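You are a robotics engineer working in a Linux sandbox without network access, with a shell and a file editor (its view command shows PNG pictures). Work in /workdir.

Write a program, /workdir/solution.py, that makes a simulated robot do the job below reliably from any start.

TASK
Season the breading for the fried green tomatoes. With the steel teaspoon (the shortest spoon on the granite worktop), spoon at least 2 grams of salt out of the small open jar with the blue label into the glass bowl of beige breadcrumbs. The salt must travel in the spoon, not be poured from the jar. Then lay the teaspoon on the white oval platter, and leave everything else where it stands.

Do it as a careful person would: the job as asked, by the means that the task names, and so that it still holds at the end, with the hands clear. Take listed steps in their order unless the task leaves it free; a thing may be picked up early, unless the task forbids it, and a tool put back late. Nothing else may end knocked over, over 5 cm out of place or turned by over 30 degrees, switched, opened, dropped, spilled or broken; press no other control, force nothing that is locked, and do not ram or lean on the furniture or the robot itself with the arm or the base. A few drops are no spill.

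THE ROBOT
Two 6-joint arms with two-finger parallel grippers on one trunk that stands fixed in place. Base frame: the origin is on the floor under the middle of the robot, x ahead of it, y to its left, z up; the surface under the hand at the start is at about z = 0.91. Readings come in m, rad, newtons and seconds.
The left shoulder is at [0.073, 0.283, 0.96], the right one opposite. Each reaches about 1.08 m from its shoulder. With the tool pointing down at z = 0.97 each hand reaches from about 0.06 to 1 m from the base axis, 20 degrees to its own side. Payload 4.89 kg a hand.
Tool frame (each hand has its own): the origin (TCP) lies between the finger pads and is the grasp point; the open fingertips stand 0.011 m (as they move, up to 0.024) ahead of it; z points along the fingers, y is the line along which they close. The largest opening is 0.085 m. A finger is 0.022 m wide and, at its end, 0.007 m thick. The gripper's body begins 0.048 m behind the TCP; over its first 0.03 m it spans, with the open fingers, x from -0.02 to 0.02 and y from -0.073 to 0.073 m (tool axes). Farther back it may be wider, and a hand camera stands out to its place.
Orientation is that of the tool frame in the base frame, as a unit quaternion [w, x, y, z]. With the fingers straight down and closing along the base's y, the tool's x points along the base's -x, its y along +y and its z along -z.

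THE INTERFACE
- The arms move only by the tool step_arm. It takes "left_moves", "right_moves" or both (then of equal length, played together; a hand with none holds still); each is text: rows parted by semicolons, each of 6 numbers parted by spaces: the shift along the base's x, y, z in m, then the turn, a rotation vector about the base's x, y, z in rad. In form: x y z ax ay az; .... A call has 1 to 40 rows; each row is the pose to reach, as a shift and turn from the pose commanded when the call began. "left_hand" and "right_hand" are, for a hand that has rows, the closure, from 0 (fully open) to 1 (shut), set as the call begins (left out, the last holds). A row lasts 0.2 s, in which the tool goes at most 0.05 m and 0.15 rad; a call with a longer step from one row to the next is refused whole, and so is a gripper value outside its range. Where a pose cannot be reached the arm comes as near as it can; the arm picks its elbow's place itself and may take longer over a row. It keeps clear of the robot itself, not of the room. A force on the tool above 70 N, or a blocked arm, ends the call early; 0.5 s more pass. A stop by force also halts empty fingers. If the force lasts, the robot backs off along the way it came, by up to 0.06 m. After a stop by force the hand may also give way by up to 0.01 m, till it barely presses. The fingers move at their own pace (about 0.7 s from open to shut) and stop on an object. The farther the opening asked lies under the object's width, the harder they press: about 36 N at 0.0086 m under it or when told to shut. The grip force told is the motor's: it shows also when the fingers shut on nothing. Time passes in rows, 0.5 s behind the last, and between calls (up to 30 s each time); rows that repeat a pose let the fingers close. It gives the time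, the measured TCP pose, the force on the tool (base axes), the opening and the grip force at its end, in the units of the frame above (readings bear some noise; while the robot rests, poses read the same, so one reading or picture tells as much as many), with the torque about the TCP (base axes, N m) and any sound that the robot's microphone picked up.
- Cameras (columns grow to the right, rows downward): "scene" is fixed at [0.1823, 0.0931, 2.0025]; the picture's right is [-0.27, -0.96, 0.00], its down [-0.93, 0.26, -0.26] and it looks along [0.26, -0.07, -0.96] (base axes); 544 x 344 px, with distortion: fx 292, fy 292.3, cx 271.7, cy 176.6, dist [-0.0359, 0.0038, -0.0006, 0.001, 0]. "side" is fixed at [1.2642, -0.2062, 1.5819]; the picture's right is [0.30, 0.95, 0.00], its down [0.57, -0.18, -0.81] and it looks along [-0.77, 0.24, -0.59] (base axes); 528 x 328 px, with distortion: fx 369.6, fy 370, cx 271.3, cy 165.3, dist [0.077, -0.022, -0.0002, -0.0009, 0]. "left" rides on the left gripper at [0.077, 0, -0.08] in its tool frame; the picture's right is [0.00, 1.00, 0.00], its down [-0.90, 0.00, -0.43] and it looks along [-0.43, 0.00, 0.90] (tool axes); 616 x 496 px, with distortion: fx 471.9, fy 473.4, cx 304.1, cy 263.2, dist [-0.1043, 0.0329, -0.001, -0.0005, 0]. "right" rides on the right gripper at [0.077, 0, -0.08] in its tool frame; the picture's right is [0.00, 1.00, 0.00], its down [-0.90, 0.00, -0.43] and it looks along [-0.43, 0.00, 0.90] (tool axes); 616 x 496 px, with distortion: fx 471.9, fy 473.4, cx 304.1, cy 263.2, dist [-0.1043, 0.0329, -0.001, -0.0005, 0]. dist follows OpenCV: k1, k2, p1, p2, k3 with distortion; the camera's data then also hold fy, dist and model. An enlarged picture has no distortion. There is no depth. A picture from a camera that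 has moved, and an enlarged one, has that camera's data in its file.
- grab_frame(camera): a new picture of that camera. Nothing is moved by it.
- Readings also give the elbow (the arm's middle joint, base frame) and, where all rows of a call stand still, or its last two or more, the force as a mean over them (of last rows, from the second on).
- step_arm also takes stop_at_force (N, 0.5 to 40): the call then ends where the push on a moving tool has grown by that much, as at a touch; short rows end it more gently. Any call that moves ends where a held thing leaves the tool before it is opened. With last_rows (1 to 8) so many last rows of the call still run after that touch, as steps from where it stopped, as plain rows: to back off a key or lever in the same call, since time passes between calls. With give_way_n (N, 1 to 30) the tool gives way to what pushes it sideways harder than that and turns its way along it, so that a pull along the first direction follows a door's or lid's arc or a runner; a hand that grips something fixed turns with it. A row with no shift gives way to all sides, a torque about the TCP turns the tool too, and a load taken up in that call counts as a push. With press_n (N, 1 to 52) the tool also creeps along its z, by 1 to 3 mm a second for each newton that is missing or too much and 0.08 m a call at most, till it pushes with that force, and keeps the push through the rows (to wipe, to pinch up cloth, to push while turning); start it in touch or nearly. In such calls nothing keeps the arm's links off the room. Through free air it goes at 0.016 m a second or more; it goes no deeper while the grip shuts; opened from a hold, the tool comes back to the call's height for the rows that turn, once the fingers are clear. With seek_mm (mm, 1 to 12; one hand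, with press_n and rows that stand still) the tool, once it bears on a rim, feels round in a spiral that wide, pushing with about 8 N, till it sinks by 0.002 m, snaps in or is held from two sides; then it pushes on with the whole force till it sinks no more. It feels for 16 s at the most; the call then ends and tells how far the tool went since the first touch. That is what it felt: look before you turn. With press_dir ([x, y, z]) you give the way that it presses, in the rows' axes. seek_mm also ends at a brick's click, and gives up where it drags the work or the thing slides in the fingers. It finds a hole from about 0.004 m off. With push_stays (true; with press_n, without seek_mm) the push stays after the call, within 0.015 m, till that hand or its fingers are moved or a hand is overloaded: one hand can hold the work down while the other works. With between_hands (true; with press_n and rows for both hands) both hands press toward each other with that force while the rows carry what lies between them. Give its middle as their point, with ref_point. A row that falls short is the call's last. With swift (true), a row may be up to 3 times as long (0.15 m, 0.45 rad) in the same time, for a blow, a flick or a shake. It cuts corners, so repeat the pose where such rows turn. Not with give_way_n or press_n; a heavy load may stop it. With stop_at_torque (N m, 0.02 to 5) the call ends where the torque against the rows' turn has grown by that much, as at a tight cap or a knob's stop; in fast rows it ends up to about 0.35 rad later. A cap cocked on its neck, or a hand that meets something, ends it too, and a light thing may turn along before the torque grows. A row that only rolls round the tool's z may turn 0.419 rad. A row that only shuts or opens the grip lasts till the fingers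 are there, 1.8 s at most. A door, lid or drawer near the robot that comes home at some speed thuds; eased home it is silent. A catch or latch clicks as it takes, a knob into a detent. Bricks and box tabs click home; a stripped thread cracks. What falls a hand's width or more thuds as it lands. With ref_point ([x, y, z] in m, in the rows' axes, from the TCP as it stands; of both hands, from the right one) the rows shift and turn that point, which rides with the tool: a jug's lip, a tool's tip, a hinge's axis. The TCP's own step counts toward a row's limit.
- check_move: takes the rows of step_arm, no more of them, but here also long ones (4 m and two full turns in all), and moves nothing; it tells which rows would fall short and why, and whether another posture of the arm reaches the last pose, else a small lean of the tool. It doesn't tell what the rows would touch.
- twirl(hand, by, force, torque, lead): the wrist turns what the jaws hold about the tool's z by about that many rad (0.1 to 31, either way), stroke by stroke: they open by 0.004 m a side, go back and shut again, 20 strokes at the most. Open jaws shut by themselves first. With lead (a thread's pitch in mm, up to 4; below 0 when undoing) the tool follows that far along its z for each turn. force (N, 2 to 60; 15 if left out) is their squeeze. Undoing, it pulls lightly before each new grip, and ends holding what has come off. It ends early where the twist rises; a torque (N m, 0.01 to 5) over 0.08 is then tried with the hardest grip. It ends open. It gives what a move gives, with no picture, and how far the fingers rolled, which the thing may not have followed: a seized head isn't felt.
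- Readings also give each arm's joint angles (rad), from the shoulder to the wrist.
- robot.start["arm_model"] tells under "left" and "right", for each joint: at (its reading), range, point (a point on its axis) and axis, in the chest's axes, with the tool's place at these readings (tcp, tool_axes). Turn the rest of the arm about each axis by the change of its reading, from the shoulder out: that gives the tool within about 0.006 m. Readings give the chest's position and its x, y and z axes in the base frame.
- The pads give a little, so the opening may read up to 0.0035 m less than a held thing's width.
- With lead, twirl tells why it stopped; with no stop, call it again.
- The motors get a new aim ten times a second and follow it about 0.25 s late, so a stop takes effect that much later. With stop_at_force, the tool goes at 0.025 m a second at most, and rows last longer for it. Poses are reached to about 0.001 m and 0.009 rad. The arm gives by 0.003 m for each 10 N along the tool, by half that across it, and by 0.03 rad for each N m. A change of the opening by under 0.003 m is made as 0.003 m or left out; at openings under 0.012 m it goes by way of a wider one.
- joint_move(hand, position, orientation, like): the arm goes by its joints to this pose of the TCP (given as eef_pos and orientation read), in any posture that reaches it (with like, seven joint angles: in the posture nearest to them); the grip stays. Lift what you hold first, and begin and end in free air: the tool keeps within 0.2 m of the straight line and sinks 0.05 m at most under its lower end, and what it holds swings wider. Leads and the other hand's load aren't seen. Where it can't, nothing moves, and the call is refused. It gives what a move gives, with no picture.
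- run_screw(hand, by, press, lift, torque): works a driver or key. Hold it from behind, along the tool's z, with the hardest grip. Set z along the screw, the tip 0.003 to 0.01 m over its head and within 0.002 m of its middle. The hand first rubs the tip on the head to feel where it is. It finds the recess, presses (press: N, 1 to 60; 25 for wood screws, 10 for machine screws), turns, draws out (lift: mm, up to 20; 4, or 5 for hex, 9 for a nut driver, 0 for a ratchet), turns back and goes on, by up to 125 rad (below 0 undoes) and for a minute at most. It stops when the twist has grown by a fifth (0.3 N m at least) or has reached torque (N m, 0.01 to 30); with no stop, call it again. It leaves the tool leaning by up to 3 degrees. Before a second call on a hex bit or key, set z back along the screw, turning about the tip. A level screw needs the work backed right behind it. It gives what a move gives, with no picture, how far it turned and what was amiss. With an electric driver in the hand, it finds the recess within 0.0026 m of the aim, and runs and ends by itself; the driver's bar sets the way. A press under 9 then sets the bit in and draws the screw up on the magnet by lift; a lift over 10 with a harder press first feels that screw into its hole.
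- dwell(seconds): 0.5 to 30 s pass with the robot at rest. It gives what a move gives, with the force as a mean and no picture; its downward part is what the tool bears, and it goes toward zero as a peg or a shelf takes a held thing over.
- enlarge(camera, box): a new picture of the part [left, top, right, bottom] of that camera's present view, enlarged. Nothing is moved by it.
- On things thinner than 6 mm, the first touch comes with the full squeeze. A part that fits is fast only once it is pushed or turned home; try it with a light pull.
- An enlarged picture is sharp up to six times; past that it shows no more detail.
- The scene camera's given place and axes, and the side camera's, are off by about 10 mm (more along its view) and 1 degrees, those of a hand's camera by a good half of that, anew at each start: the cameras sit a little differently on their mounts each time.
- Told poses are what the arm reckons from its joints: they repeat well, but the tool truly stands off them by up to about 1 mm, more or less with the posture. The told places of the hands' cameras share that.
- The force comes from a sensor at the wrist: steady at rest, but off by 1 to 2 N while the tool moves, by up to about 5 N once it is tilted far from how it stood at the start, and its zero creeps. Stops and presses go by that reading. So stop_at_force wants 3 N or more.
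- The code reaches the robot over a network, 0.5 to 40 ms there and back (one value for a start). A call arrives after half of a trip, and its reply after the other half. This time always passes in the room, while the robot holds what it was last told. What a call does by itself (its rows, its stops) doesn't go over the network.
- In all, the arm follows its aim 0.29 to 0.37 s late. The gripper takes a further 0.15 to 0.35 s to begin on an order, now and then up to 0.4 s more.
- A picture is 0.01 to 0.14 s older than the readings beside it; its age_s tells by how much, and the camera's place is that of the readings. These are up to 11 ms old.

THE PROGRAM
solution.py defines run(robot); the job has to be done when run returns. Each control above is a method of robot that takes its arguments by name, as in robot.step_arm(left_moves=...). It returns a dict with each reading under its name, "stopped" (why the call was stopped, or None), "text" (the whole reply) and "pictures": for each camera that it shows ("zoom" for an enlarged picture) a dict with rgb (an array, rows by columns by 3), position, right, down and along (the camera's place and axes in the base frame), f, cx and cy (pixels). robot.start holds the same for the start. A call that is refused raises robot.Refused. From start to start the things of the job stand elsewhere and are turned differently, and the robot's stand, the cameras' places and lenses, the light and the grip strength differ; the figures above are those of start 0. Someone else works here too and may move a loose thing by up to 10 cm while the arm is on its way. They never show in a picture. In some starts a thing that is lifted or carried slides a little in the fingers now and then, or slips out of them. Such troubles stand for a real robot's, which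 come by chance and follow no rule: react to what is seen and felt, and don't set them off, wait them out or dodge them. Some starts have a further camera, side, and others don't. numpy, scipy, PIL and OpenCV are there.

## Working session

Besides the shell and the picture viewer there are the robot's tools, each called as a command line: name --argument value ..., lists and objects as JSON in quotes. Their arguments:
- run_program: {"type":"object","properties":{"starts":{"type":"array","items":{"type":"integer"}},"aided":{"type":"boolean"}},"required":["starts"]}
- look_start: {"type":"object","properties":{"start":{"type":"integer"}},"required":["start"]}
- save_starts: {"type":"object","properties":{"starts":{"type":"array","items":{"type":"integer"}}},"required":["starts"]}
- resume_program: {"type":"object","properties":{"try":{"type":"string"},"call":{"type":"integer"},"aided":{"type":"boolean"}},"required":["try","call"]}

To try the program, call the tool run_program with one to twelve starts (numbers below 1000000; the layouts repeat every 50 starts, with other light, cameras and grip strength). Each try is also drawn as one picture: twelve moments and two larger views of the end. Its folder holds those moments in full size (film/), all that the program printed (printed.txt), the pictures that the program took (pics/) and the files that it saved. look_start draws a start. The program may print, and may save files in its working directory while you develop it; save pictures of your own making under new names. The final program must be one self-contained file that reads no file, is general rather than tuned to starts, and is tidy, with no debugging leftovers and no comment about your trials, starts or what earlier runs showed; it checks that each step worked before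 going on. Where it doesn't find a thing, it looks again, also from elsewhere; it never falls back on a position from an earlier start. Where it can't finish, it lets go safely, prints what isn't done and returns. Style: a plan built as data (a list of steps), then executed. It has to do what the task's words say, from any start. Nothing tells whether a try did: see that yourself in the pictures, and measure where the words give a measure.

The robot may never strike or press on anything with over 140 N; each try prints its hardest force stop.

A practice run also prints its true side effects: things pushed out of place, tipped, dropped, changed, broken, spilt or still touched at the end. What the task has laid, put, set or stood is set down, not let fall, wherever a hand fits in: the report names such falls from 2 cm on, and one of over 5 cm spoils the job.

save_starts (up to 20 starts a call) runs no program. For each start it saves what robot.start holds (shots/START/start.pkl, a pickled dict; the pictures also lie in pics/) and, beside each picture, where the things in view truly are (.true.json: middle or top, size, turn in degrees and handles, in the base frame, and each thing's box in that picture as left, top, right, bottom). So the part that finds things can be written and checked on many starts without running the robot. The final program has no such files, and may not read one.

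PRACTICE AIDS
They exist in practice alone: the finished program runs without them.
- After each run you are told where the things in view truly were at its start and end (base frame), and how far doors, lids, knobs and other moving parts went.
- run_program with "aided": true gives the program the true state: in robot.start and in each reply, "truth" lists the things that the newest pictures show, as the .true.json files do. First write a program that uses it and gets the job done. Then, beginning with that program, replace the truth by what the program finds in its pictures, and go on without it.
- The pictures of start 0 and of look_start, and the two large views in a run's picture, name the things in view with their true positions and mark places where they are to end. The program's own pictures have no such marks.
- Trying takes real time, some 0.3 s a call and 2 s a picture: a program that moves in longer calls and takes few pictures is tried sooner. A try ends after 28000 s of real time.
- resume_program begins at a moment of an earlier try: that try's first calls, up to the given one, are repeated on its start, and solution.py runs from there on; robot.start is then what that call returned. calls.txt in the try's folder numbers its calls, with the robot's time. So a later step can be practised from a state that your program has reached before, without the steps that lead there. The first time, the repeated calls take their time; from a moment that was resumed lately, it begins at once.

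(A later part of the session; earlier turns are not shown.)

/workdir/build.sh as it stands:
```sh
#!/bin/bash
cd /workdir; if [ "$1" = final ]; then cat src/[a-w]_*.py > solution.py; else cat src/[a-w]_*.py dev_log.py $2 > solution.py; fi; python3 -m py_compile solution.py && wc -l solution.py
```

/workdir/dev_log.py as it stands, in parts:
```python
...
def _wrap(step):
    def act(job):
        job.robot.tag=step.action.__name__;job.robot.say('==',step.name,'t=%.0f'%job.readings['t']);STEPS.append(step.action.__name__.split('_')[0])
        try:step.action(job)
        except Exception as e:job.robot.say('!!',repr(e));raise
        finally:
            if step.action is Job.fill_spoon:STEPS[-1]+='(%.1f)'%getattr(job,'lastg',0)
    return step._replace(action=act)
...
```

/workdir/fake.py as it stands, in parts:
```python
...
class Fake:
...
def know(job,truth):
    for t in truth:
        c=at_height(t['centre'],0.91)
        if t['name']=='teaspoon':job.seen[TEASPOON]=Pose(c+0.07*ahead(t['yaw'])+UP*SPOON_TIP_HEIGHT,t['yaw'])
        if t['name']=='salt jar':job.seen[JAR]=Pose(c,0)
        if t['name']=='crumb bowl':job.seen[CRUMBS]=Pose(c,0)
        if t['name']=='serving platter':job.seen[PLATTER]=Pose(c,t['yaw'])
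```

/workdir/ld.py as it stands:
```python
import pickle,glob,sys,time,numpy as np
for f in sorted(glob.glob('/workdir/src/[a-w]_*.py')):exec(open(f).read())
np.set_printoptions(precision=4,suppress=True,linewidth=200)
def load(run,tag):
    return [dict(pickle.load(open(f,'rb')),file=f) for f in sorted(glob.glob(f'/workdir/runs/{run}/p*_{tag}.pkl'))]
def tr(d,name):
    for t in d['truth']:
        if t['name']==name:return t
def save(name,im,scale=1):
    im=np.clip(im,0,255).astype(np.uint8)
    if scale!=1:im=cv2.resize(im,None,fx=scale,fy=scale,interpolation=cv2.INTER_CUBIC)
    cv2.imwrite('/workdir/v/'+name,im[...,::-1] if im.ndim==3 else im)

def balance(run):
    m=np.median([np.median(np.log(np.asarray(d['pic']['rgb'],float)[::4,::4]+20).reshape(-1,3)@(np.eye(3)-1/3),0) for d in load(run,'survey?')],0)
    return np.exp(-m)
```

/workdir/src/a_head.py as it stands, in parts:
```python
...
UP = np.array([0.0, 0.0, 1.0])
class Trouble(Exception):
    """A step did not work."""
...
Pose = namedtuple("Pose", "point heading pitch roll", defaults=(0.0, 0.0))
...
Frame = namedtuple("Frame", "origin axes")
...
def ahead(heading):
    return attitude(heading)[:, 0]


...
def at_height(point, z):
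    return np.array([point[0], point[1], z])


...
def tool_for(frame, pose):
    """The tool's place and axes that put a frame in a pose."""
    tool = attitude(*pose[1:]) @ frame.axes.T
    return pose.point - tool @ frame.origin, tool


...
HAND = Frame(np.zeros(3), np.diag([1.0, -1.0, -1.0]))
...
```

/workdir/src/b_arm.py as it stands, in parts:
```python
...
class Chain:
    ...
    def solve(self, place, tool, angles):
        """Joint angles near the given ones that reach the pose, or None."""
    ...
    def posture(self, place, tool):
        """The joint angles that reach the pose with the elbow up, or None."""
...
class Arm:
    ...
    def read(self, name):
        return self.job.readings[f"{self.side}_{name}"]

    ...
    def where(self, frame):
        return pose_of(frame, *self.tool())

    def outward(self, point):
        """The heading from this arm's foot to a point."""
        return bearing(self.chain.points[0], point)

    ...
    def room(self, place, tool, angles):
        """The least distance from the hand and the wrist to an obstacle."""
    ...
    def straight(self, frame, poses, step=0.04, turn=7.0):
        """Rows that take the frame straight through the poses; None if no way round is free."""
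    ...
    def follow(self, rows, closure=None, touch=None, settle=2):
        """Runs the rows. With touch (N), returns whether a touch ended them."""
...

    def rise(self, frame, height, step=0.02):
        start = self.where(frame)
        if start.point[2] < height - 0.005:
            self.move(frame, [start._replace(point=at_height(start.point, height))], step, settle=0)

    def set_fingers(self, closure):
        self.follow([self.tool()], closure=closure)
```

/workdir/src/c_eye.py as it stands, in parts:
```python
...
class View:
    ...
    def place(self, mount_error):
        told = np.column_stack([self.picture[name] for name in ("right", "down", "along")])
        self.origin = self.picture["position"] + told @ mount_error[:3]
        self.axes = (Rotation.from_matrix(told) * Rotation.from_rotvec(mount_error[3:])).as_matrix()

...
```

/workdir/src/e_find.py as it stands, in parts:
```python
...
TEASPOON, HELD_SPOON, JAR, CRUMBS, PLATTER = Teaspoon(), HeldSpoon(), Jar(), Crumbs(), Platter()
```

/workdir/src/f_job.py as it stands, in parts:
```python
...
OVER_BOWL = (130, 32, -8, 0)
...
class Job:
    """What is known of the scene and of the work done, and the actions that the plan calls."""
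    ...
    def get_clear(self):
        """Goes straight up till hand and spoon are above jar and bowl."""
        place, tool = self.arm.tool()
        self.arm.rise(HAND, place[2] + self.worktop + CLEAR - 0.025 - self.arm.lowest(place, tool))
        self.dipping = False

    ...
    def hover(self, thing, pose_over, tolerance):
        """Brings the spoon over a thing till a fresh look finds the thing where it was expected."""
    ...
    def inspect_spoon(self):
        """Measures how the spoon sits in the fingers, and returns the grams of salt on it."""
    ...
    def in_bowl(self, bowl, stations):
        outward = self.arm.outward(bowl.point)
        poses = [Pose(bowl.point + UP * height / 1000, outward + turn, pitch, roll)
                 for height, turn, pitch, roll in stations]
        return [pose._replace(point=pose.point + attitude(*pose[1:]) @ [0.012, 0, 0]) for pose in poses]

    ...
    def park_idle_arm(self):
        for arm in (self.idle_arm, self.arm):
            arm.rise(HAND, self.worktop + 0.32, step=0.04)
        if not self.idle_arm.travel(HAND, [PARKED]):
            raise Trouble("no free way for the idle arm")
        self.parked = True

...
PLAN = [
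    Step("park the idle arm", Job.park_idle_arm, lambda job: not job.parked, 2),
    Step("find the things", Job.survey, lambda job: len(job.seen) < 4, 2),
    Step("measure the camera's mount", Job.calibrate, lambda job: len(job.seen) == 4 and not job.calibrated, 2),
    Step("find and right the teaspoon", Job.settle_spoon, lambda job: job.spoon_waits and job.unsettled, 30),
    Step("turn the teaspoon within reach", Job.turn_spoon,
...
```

```bash
cd /workdir && cat src/c_eye.py src/d_calib.py src/e_find.py; cat exp_count.py; ls runs
```

```text
# ------------------------------------------------------------------ pictures

class View:
    """A picture with its camera's geometry."""

    def __init__(self, picture, mount_error=np.zeros(6), balance=np.ones(3)):
        self.picture = picture
        self.rgb = np.asarray(picture["rgb"], np.float32)
        self.focal = np.array([picture["f"], picture.get("fy", picture["f"])])
        self.middle = np.array([picture["cx"], picture["cy"]])
        self.lens = np.array(picture.get("dist", np.zeros(5)), float)
        self.balance = balance
        self.place(mount_error)

    def place(self, mount_error):
        told = np.column_stack([self.picture[name] for name in ("right", "down", "along")])
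        self.origin = self.picture["position"] + told @ mount_error[:3]
        self.axes = (Rotation.from_matrix(told) * Rotation.from_rotvec(mount_error[3:])).as_matrix()

    def project(self, points):
        """Pixels of points in the base frame; far off the picture for those out of view."""
        local = (points - self.origin) @ self.axes
        x, y = np.moveaxis(local[..., :2] / np.maximum(local[..., 2:], 1e-6), -1, 0)
        x, y = np.clip(x, -1.2, 1.2), np.clip(y, -1.2, 1.2)
        k1, k2, p1, p2, k3 = self.lens
        r = x * x + y * y
        gain = 1 + r * (k1 + r * (k2 + r * k3))
        bent = np.stack([x * gain + 2 * p1 * x * y + p2 * (r + 2 * x * x),
                         y * gain + 2 * p2 * x * y + p1 * (r + 2 * y * y)], -1)
        return bent * self.focal + self.middle

    def on_level(self, pixels, z):
        """Where the rays through the pixels meet a level plane."""
        bent = ((pixels - self.middle) / self.focal).reshape(-1, 1, 2)
        straight = cv2.undistortPoints(bent, np.eye(3), self.lens).reshape(-1, 2)
        rays = np.c_[straight, np.ones(len(straight))] @ self.axes.T
        return self.origin + rays * ((z - self.origin[2]) / rays[:, 2:])

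    def sees(self, points, border=2):
        pixels = self.project(points)
        size = np.array(self.rgb.shape[1::-1])
        return ((pixels >= border) & (pixels <= size - 1 - border)).all(-1)

    def sample(self, points, image=None):
        """An image's values at a two-dimensional array of points."""
        pixels = self.project(points).astype(np.float32)
        return cv2.remap(self.rgb if image is None else image, pixels[..., 0], pixels[..., 1],
                         cv2.INTER_LINEAR, borderMode=cv2.BORDER_REPLICATE)

    def from_above(self, z, cell, centre=None, half=0.45):
        """A map of the level z (rows along x, columns along y): colours, what is seen, points."""
        if centre is None:
            centre = self.on_level(np.array(self.rgb.shape[1::-1]) / 2, z)[0]
        steps = np.arange(-half, half, cell)
        x, y = np.meshgrid(centre[0] + steps, centre[1] + steps, indexing="ij")
        points = np.stack([x, y, np.full_like(x, z)], -1)
        seen = self.sees(points)
        if seen.any():
            box = ndimage.find_objects(seen.astype(int))[0]
            points, seen = points[box], seen[box]
        pixels_per_cell = cell * self.focal[0] / np.linalg.norm(at_height(centre, z) - self.origin)
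        image = cv2.GaussianBlur(self.rgb, (0, 0), 0.4 * pixels_per_cell) if pixels_per_cell > 1.5 else None
        return self.sample(points, image), seen, points


class Eye:
    """A hand's camera, with its colour cast and, once that is measured, the error of its mount."""

    def __init__(self, arm):
        self.arm = arm
        self.mount_error = np.zeros(6)
        self.first = arm.robot.start["pictures"][arm.side]
        self.casts = [self.cast(self.first)]
        view = View(self.first)
        place, tool = arm.tool()
        self.origin, self.axes = tool.T @ (view.origin - place), tool.T @ view.axes
        # Pitch 0 looks straight down, with the heading at the top of the picture.
        self.frame = Frame(self.origin, -self.axes[:, [1, 0, 2]])

    @staticmethod
    def cast(picture):
        logs = np.log(np.asarray(picture["rgb"], float)[::4, ::4].reshape(-1, 3) + 20)
        return np.median(logs - logs.mean(1, keepdims=True), 0)

    def view_of(self, picture):
        return View(picture, self.mount_error, np.exp(-np.median(self.casts, 0)))

    def take(self):
        picture = self.arm.robot.grab_frame(camera=self.arm.side)["pictures"][self.arm.side]
        self.casts.append(self.cast(picture))
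        return self.view_of(picture)

    def enlarge(self, points, margin):
        """An enlarged picture of the given points and that many pixels round them."""
        place, tool = self.arm.tool()
        right, down, along = (tool @ self.axes).T
        view = self.view_of(dict(self.first, position=place + tool @ self.origin, right=right, down=down, along=along))
        pixels, size = view.project(points), np.array(view.rgb.shape[1::-1])
        corners = np.r_[np.clip(pixels.min(0) - margin, 0, size - 40), np.clip(pixels.max(0) + margin, 40, size)]
        reply = self.arm.robot.enlarge(camera=self.arm.side, box=[int(corner) for corner in corners])
        return self.view_of(reply["pictures"]["zoom"])

    def tool_of(self, view):
        """The tool's place and axes when the picture was taken."""
        told = View(view.picture)
        tool = Rotation.from_matrix(told.axes @ self.axes.T).as_matrix()
        return told.origin - tool @ self.origin, tool

    def look_at(self, target, distance, aims):
        """A view of the target from the first of the aims (heading, pitch) in reach, or None."""
        poses = [Pose(target + distance * attitude(*aim)[:, 2], *aim) for aim in aims]
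        return self.take() if self.arm.travel(self.frame, poses) else None


# ------------------------------------------------------------------ measuring the camera's mount

def speckle(colours, cell):
    """The granite's grain, without the light and shade on it."""
    grey = np.log(colours.mean(-1) + 20)
    return cv2.GaussianBlur(grey, (0, 0), 0.0006 / cell) - cv2.GaussianBlur(grey, (0, 0), 0.006 / cell)


def peak(scores):
    """Row and column of the highest score, finer than a cell; None if it lies at the edge."""
    i, j = np.unravel_index(scores.argmax(), scores.shape)
    if not (0 < i < scores.shape[0] - 1 and 0 < j < scores.shape[1] - 1):
        return None
    lines = (scores[i - 1:i + 2, j], scores[i, j - 1:j + 2])
    return np.array([i, j]) + [(a - c) / (2 * (a - 2 * b + c) - 1e-9) for a, b, c in lines]


def common_patches(first, second, centre, z, search, cell=0.001, half=15):
    """Pixels in two views that show the same patches of the worktop."""
    steps = np.arange(-0.22, 0.22, cell)
    x, y = np.meshgrid(centre[0] + steps, centre[1] + steps, indexing="ij")
    points = np.stack([x, y, np.full_like(x, z)], -1)
    maps = [speckle(view.sample(points), cell) for view in (first, second)]
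    whole = ndimage.minimum_filter(first.sees(points) & second.sees(points), 2 * half + 7)
    wide = half + int(search / cell)
    pairs = []
    for i in range(wide, len(steps) - wide, 20):
        for j in range(wide, len(steps) - wide, 20):
            patch = maps[0][i - half:i + half + 1, j - half:j + half + 1]
            if not whole[i, j] or patch.std() < 0.02:
                continue
            around = maps[1][i - wide:i + wide + 1, j - wide:j + wide + 1]
            scores = cv2.matchTemplate(around, patch, cv2.TM_CCOEFF_NORMED)
            best = peak(scores)
            if best is not None and scores.max() > 0.8:
                there = points[i, j] + np.r_[best - wide + half, 0] * cell
                pairs.append(np.r_[first.project(points[i, j]), second.project(there)])
    return np.reshape(pairs, (-1, 4))


def measure_mount(views, centre):
    """The mount's error and the worktop's height that make the views agree; None if they don't."""
    usual = np.array([0.01] * 3 + [0.02] * 3 + [0.002])
    couples = [(a, b) for i, a in enumerate(views) for b in views[:i]]

    def misfits(values):
        for view in views:
            view.place(values[:6])
        z = WORKTOP_Z + values[6]
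        apart = [(a.on_level(p[:, :2], z) - b.on_level(p[:, 2:], z))[:, :2].ravel() for a, b, p in matches]
        return np.concatenate(apart + [values / usual * 0.0003]) / 0.0003

    values = np.zeros(7)
    for search, scales in ((0.04, (10, 1)), (0.004, (1,))):
        matches = [(a, b, common_patches(a, b, centre, WORKTOP_Z + values[6], search)) for a, b in couples]
        matches = [match for match in matches if len(match[2]) >= 4]
        if len(matches) < len(views):
            return None
        for scale in scales:
            values = least_squares(misfits, values, loss="cauchy", f_scale=scale, x_scale=usual).x
        left_over = np.median(np.abs(misfits(values)))
    return (values[:6], WORKTOP_Z + values[6]) if left_over < 2 else None


# ------------------------------------------------------------------ finding things by their outlines

def lightness(colours):
    return np.log(colours.mean(-1) + 20)


def redness(colours):
    return np.log(colours[..., 0] + 20) - np.log(colours[..., 1:].mean(-1) + 20)


def yellowness(colours):
    return np.log(colours[..., :2].mean(-1) + 20) - np.log(colours[..., 2] + 20)


def edges(image, blur, faint):
    """Edges as complex numbers: twice their normal's angle, and a strength that tends to 1."""
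    rows, columns = np.gradient(cv2.GaussianBlur(image, (0, 0), blur))
    slope = (rows + 1j * columns) * blur
    return (slope ** 2 / (np.abs(slope) ** 2 + faint ** 2)).astype(np.complex64)


def normals(line):
    """Twice the angle of a closed line's normals, as complex numbers."""
    step = np.roll(line, -1, 0) - np.roll(line, 1, 0)
    along = step[:, 0] + 1j * step[:, 1]
    return -along ** 2 / (np.abs(along) ** 2 + 1e-18)


def placed(points, pose):
    return pose.point + points @ attitude(*pose[1:]).T


def oval(a, b, z, count=120):
    angles = np.linspace(0, 2 * np.pi, count, endpoint=False)
    return np.c_[a * np.cos(angles), b * np.sin(angles), np.full(count, z)]


class Thing:
    """Something that is known by its outline in one trait of the picture, and by a closer look."""

    name: str
    outline: np.ndarray     # a closed line in the thing's own frame
    parts = (slice(None),)  # of that line, which have to match each
    rest = 0.0              # height of that frame over what the thing stands on
    headings = (0,)         # to be tried
    freedoms = 2            # so many of: two shifts, a turn, a roll
    cell = 0.001            # of the map that is searched
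    faint = 0.02            # edges weaker than this count little
    trait = staticmethod(lightness)

    def find(self, view, floor, around=None, within=0.45):
        """The thing's pose in a view, or None."""
        found = [self.settle(view, guess) for guess in self.guesses(view, floor, around, within)]
        found = [(fit.mean(), pose) for pose, fit in found if self.confirmed(view, pose, fit)]
        return max(found, key=lambda item: item[0])[1] if found else None

    def guesses(self, view, floor, around, within, count=4):
        """The poses whose outlines best match a map of the view."""
        level = floor + self.rest + self.outline[:, 2].mean()
        colours, seen, points = view.from_above(level, self.cell, around, within)
        if not seen.any():
            return []
        field = edges(self.trait(colours), 1.0, self.faint) * ndimage.binary_erosion(seen, iterations=3)
        field = cv2.GaussianBlur(field.real, (0, 0), 0.7) + 1j * cv2.GaussianBlur(field.imag, (0, 0), 0.7)
        middle = at_height(self.outline.mean(0), 0)
        reach = int(np.linalg.norm(self.outline - middle, axis=1).max() / self.cell)
        size = [fft.next_fast_len(max(n + reach, 2 * reach + 3)) for n in seen.shape]
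        spectrum = fft.fft2(field, size)
        best, headings = np.zeros(seen.shape), np.zeros(seen.shape)
        for heading in self.headings:
            line = (self.outline - middle) @ attitude(heading).T
            cells = np.rint(line[:, :2] / self.cell).astype(int)
            scores = np.inf
            for part in self.parts:
                template = np.zeros(size, np.complex64)
                np.add.at(template, (cells[part, 0], cells[part, 1]), normals(line)[part] / len(cells[part]))
                scores = np.minimum(scores, fft.ifft2(spectrum * fft.fft2(template).conj()).real)
            scores = scores[:seen.shape[0], :seen.shape[1]]
            headings[scores > best] = heading
            best = np.maximum(best, scores)
        tops = np.argwhere((best == ndimage.maximum_filter(best, 13)) & (best > 0.6 * best.max()))
        tops = sorted(map(tuple, tops), key=lambda top: -best[top])[:count]
        return [Pose(at_height(points[top] - attitude(headings[top]) @ middle, floor + self.rest), headings[top])
                for top in tops]

    def settle(self, view, guess):
        """The pose near a guess whose outline lies on the picture's edges, and each point's fit."""
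        middle = at_height(self.outline.mean(0), 0)
        centre = placed(middle, guess)
        degrees_per_cell = np.degrees(self.cell / np.abs(self.outline - middle).max())

        def pose_for(values):
            x, y, turn, roll = np.pad(values, (0, 4 - len(values)))
            heading = guess.heading + turn * degrees_per_cell
            point = centre + attitude(heading) @ (np.array([x, y, 0]) * self.cell - middle)
            return Pose(point, heading, 0.0, 25 * np.tanh(roll / 4))

        return self.fit(view, pose_for, ([range(-4, 5, 2)] * 3 + [(-3, 0, 3)])[:self.freedoms])

    def fit(self, view, pose_for, grid):
        """Varies some values, counted in cells, from a grid on till their pose's outline fits best."""
        image = self.trait(view.rgb)
        usual = pose_for(np.array([np.mean(steps) for steps in grid]))
        distance = np.linalg.norm(placed(self.outline.mean(0), usual) - view.origin)
        pixels_per_cell = self.cell * view.focal[0] / distance

        def fits(values, field):
            pixels = view.project(placed(self.outline, pose_for(values)))[:, ::-1]
            there = ndimage.map_coordinates(field, pixels.T, order=1)
            return (there * normals(pixels).conj()).real

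        def climb(values, field):
            simplex = values + 0.8 * np.vstack([np.zeros(len(values)), np.eye(len(values))])
            return minimize(lambda v: -fits(v, field).mean(), values, method="Nelder-Mead",
                            options={"initial_simplex": simplex, "xatol": 0.03, "fatol": 2e-4})

        field = edges(image, max(0.7, 0.35 * pixels_per_cell), 2 * self.faint)
        wide, narrow = (ndimage.gaussian_filter(field, cells * pixels_per_cell) for cells in (1.0, 0.3))
        trials = sorted(map(np.array, product(*grid)), key=lambda v: -fits(v, wide).mean())
        values = min((climb(trial, narrow) for trial in trials[:4]), key=lambda top: top.fun).x
        return pose_for(values), fits(values, field)

    def confirmed(self, view, pose, fit):
        raise NotImplementedError

    @staticmethod
    def colours_at(view, pose, points):
        """The colours at those of the points that are in view, against the picture's own cast."""
        points = placed(points, pose)
        points = points[view.sees(points)] if view.sees(points).any() else points
        return view.sample(points[None])[0] * view.balance


def spoon_outline(length):
    """The outline of so much of the teaspoon, from the tip on."""
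    run = np.r_[0, np.cumsum(np.linalg.norm(np.diff(SPOON_SHAPE[:, :2], axis=0), axis=1))]
    marks = np.r_[np.arange(0, 0.056, 0.001), np.arange(0.056, run[-1], 0.0015)]
    along, width, height = (np.interp(marks, run, column) for column in SPOON_SHAPE.T)
    side = np.c_[-along, width, height - SPOON_TIP_HEIGHT][along <= length]
    return np.vstack([side, side[::-1] * [1, -1, 1]])


class Teaspoon(Thing):
    """Its frame lies at the tip, with x pointing away from the handle. Longer spoons don't match."""

    name = "teaspoon"
    outline = spoon_outline(SPOON_LENGTH)
    rest = SPOON_TIP_HEIGHT
    headings, freedoms = range(0, 360, 3), 4

    def __init__(self):
        in_bowl, across = self.outline[:, 0] > -SPOON_BOWL_LENGTH, normals(self.outline).real > -0.4
        self.parts = [in_bowl & across, in_bowl & ~across, ~in_bowl]

    def confirmed(self, view, pose, fit):
        beside = self.colours_at(view, pose, self.outline + np.sign(self.outline) * [0, 0.004, 0])
        tinted = np.percentile(np.hypot(yellowness(beside), redness(beside)), 70) > 0.15
        return fit.mean() > (0.54 if tinted else 0.45) and min(fit[part].mean() for part in self.parts) > 0.25


class HeldSpoon(Thing):
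    """The part of the teaspoon that stands out of the fingers."""

    outline = spoon_outline(0.064)
    HELD_AT = 0.087     # from the tip to the middle of what the pads touch

    def grip_seen(self, view, tool, grip):
        """The spoon's frame on the tool, which may have slid, sagged or rolled from the given one; or None."""
        def on_handle(distance):
            height = np.interp(distance, SPOON_SHAPE[:, 0], SPOON_SHAPE[:, 2]) - SPOON_TIP_HEIGHT - 0.001
            return np.array([-distance, 0.0, height])

        def frame_for(values):
            slide, sag, side, roll = values * self.cell
            about_handle = Rotation.from_rotvec(70 * roll * attitude(0, -12)[:, 0]).as_matrix()
            turn = attitude(0, np.degrees(sag / self.HELD_AT)) @ about_handle
            pinched = on_handle(self.HELD_AT) + [0, 0.0015 * np.tanh(side / 0.0015), 0]
            return Frame(grip.origin + grip.axes @ (pinched - turn @ on_handle(self.HELD_AT + slide)), grip.axes @ turn)

        grid = [range(-34, 11, 2), range(-8, 45, 4), [0], (-4, 0, 4)]
        pose, fit = self.fit(view, lambda values: pose_of(frame_for(values), *tool), grid)
        self.score = fit.mean()
        if fit.mean() < 0.48:
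            return None
        return Frame(tool[1].T @ (pose.point - tool[0]), tool[1].T @ attitude(*pose[1:]))

    @staticmethod
    def grams(view, pose):
        """The salt in the spoon, judged by how much of its bowl is covered with grains."""
        cell = 0.00015
        along, across = np.meshgrid(np.arange(0.001, 0.036, cell), np.arange(-0.012, 0.012, cell), indexing="ij")
        points = placed(np.stack([-along, across, np.full_like(along, -0.002)], -1), pose)
        inside = np.abs(across) < np.interp(along, SPOON_SHAPE[:, 0], SPOON_SHAPE[:, 1]) - 0.003
        grain = np.abs(edges(lightness(view.sample(points)), 1.2, 0.04))
        covered = cv2.GaussianBlur(grain, (0, 0), 0.0012 / cell) > 0.35
        area = (covered & inside & view.sees(points)).sum() * cell ** 2
        return 1.9 * (area / 0.00042) ** 1.7


class Jar(Thing):
    """Known by the red ring round its open neck, which sets it apart from its red cap."""

    name = "salt jar"
    outline = oval(JAR_RADIUS, JAR_RADIUS, JAR_RING_HEIGHT)
    cell, faint, trait = 0.0012, 0.04, staticmethod(redness)

    def confirmed(self, view, pose, fit):
        ring, inside = (redness(self.colours_at(view, pose, oval(r, r, JAR_RING_HEIGHT)))
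                        for r in (JAR_RADIUS - 0.0012, JAR_RADIUS / 2))
        return fit.mean() > 0.4 and np.median(ring) > 0.3 > np.median(inside)


class Crumbs(Thing):
    """An even beige disc, yellower than buttermilk or flour and paler than wood."""

    name = "bowl of breadcrumbs"
    outline = oval(CRUMBS_RADIUS, CRUMBS_RADIUS, CRUMBS_HEIGHT)
    cell, faint, trait = 0.003, 0.006, staticmethod(yellowness)

    def confirmed(self, view, pose, fit):
        inside = self.colours_at(view, pose, np.vstack([self.outline * [k, k, 1] for k in (0.4, 0.6, 0.8)]))
        return fit.mean() > 0.37 and np.mean(np.abs(yellowness(inside) - 0.2) < 0.085) > 0.6


class Platter(Thing):
    """A smooth white oval, with x along its length."""

    name = "platter"
    outline = oval(*PLATTER_AXES, PLATTER_HEIGHT, 240)
    headings, freedoms = range(0, 180, 6), 3
    cell, faint = 0.003, 0.01

    def confirmed(self, view, pose, fit):
        inside = self.colours_at(view, pose, self.outline * [0.8, 0.8, 0.7])
        smooth = np.median(np.abs(np.diff(lightness(inside)))) < 0.015
        return fit.mean() > 0.45 and smooth and np.mean(np.abs(yellowness(inside)) < 0.06) > 0.7


TEASPOON, HELD_SPOON, JAR, CRUMBS, PLATTER = Teaspoon(), HeldSpoon(), Jar(), Crumbs(), Platter()


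def spread(job):
    k=job.strokes-1;jar=job.seen[JAR];spot=np.array([0.40+0.045*k,-0.30,job.worktop]);h=job.arm.outward(spot)+85
    job.hover(CRUMBS, lambda bowl: job.in_bowl(bowl, [OVER_BOWL])[0], 0.015);job.robot.tag='bowl%d'%k;g=job.inspect_spoon()
    def shoot(tag):
        job.robot.tag=tag+str(k);job.carry_to(Pose(spot+UP*0.125+ahead(h)*0.06+ahead(h+90)*0.075,h,-8));job.arm.follow([job.arm.tool()])
        job.robot.enlarge(camera='left',box=[370,20,616,220]);job.robot.enlarge(camera='left',box=[370,180,616,380]);job.eye.take()
    shoot('before')
    job.arm.move(job.held,[Pose(spot+UP*0.045-ahead(h)*0.05,h,10)],0.02,5)
    job.arm.move(job.held,[Pose(spot+UP*0.03+ahead(h)*0.07,h,70)],0.04,7,settle=4)
    job.loaded=False;shoot('after');print('est',round(g,2))
    if k==3:job.added=9;job.laid=True;job.arm.held=None
PLAN[:]=[_wrap(s._replace(action=spread,tries=4)) if 'empty' in s.name else s for s in PLAN]
SCOOPING_TURNS=(105,165,165)
003_start0
004_start9
005_start9
006_start9
007_start9
008_start3
009_start1
009_start10
009_start13
009_start4
010_start1
010_start13
010_start4
011_start13
012_start13
013_start13
014_start11
014_start12
014_start16
014_start19
014_start2
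014_start20
014_start25
014_start7
015_start19
015_start4
015_start7
016_start19
016_start4
016_start7
017_start19
017_start4
017_start7
018_start4
019_start19
020_start7
021_start13
022_start0
022_start13
022_start2
023_start1
023_start10
023_start11
023_start3
023_start5
023_start6
023_start8
023_start9
024_start13
```

```bash
cd /workdir && ls runs/024_start13 | head -40; tail -12 runs/024_start13/log.txt | cut -c1-420; tail -5 runs/024_start13/calls.txt | cut -c1-300; tail -3 runs/024_start13/w.txt; cat fake.py
```

```text
calls.txt
film
film.png
log.txt
p009_survey.pkl
p012_survey.pkl
p015_survey.pkl
p018_survey.pkl
p022_survey.pkl
p025_survey.pkl
p026_survey_zoom.pkl
p029_survey.pkl
p032_survey.pkl
p035_survey.pkl
p038_survey.pkl
p041_survey.pkl
p042_survey_zoom.pkl
p045_calibrate.pkl
p048_calibrate.pkl
p051_calibrate.pkl
p054_calibrate.pkl
p057_take_spoon.pkl
p060_take_spoon.pkl
p070_take_spoon_held_zoom.pkl
p073_fill_spoon.pkl
p074_fill_spoon_held_zoom.pkl
p081_fill_spoon_held_zoom.pkl
p084_spread.pkl
p085_bowl0_held_zoom.pkl
p089_before0_zoom.pkl
p090_before0_zoom.pkl
p091_before0.pkl
pics
printed.txt
solution.py
w.txt
95 == fill the teaspoon with salt t=150
95 !! Trouble('the left arm finds no free way')
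95 == lay the teaspoon on the platter t=150
95 !! Trouble('the left arm finds no free way')
95 == lay the teaspoon on the platter t=150
95 !! Trouble('the left arm finds no free way')
95 == lay the teaspoon on the platter t=150
95 !! Trouble('the left arm finds no free way')
95 == lay the teaspoon on the platter t=150
95 !! Trouble('the left arm finds no free way')
95 == lay the teaspoon on the platter t=150
95 !! Trouble('the left arm finds no free way')
91 143.8 s grab_frame
92 143.8 s check_move
93 146.4 s step_arm
94 146.4 s check_move
95 149.7 s step_arm
88 t=143.8 before0 0.0072 36.7 [ 0.339 -0.243  1.038] [-1.4, 0.5, -1.5]
93 t=146.4 before0 0.0072 36.7 [ 0.268 -0.349  0.988] [-1.4, 0.7, -0.8]
95 t=149.7 before0 0.0072 36.6 [ 0.45  -0.282  1.036] [0.1, 1.1, 1.5]
exec(open('/workdir/ld.py').read())
class Fake:
    class Refused(Exception):pass
    def __init__(s,n): s.start=pickle.load(open(f'/workdir/shots/{n%50}/start.pkl','rb'))
    def check_move(s,**k):return {'text':''}
def put(job,place,tool):
    q=job.arm.chain.posture(place,tool);r=dict(job.readings);x,y,z,w=Rotation.from_matrix(tool).as_quat()
    a=np.zeros(7);a[Chain.TURNING]=q
    r.update({'left_eef_pos':place,'left_orientation':[w,x,y,z],'left_joint angles':a});job.readings=r
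def know(job,truth):
    for t in truth:
        c=at_height(t['centre'],0.91)
        if t['name']=='teaspoon':job.seen[TEASPOON]=Pose(c+0.07*ahead(t['yaw'])+UP*SPOON_TIP_HEIGHT,t['yaw'])
        if t['name']=='salt jar':job.seen[JAR]=Pose(c,0)
        if t['name']=='crumb bowl':job.seen[CRUMBS]=Pose(c,0)
        if t['name']=='serving platter':job.seen[PLATTER]=Pose(c,t['yaw'])
```

```bash
cd /workdir && cat ld.py && cat > t30.py <<'E'
exec(open('/workdir/fake.py').read())
job=Job(Fake(13));d=pickle.load(open('runs/024_start13/p091_before0.pkl','rb'));know(job,d['truth'])
job.arm.held=Frame(*d['grip']);spot=np.array([0.40,-0.30,0.91]);h=job.arm.outward(spot)+85
P=Pose(spot+UP*0.03+ahead(h)*0.07,h,70);pl,tl=tool_for(job.held,P);print(pl)
print(job.arm.chain.low,job.arm.chain.high)
q=job.arm.chain.zero
for t in np.linspace(0,1,20):
    pass
q0=job.arm.chain.posture(*tool_for(job.held,Pose(spot+UP*0.045-ahead(h)*0.05,h,10)));print(q0)
q=job.arm.chain.solve(pl,tl,q0);print(q)
for dz in (0.01,0.03,0.05,0.07):
    q=job.arm.chain.solve(pl+UP*dz,tl,q);print(dz,q,job.arm.room(pl+UP*dz,tl,q))
E
python3 t30.py
```

```text
import pickle,glob,sys,time,numpy as np
for f in sorted(glob.glob('/workdir/src/[a-w]_*.py')):exec(open(f).read())
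np.set_printoptions(precision=4,suppress=True,linewidth=200)
def load(run,tag):
    return [dict(pickle.load(open(f,'rb')),file=f) for f in sorted(glob.glob(f'/workdir/runs/{run}/p*_{tag}.pkl'))]
def tr(d,name):
    for t in d['truth']:
        if t['name']==name:return t
def save(name,im,scale=1):
    im=np.clip(im,0,255).astype(np.uint8)
    if scale!=1:im=cv2.resize(im,None,fx=scale,fy=scale,interpolation=cv2.INTER_CUBIC)
    cv2.imwrite('/workdir/v/'+name,im[...,::-1] if im.ndim==3 else im)

def balance(run):
    m=np.median([np.median(np.log(np.asarray(d['pic']['rgb'],float)[::4,::4]+20).reshape(-1,3)@(np.eye(3)-1/3),0) for d in load(run,'survey?')],0)
    return np.exp(-m)
[ 0.4496 -0.282   1.0352]
[-0.1    -0.85    0.3    -1.1119  0.3    -3.0143] [2.9271 1.9148 2.8223 4.7248 2.8416 3.0143]
[ 1.2512  0.8195  0.8411  1.6346  1.9499 -1.5334]
[ 0.7277  0.9643  0.4566  1.0549  0.9992 -2.1768]
0.01 [ 0.7277  0.9739  0.4123  1.0202  0.9993 -2.1768] 0.12155378546517728
0.03 [ 0.7277  1.0057  0.2984  0.9381  0.9993 -2.1768] 0.1349551582004374
0.05 [ 0.7277  1.0775  0.1021  0.8136  0.9992 -2.1768] 0.14029781348030368Traceback (most recent call last):
  File "/workdir/t30.py", line 12, in <module>
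    q=job.arm.chain.solve(pl+UP*dz,tl,q);print(dz,q,job.arm.room(pl+UP*dz,tl,q))
                                                    ~~~~~~~~~~~~^^^^^^^^^^^^^^^
  File "<string>", line 105, in room
  File "<string>", line 24, in forward
TypeError: unsupported operand type(s) for -: 'NoneType' and 'float'
```

```bash
cd /workdir && python3 - <<'E'
import re
p='src/b_arm.py';s=open(p).read()
old=s[s.index("    def rise(self"):s.index("    def set_fingers")]
new='''    def rise(self, height, step=0.02):
        """Takes the hand up to a height; on a slant where the arm is too stretched or folded to go straight."""
        start = self.where(HAND)
        if start.point[2] > height - 0.005:
            return
        for out in (0, -0.03, 0.03, -0.08, 0.08):
            goal = at_height(start.point, height) + out * ahead(self.outward(start.point))
            if rows := self.straight(HAND, [start._replace(point=goal)], step):
                self.follow(rows, settle=0)
                return
        raise Trouble(f"the {self.side} arm finds no free way up")

'''
s=s.replace(old,new);open(p,'w').write(s)
p='src/f_job.py';s=open(p).read()
s=s.replace("self.arm.rise(HAND, place[2]","self.arm.rise(place[2]").replace("arm.rise(HAND, self.worktop","arm.rise(self.worktop")
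open(p,'w').write(s)
E
cat > exp_weigh.py <<'E'


def weigh(job):
    job.hover(CRUMBS, lambda bowl: job.in_bowl(bowl, [OVER_BOWL])[0], 0.015);job.robot.tag='bowl';g=job.inspect_spoon()
    print('est over bowl',round(g,2));job.loaded=False;job.added=9;job.laid=True;job.arm.held=None
PLAN[:]=[_wrap(s._replace(action=weigh,tries=4)) if 'empty' in s.name else s for s in PLAN]
E
./build.sh dev exp_weigh.py
```

```text
1230 solution.py
```

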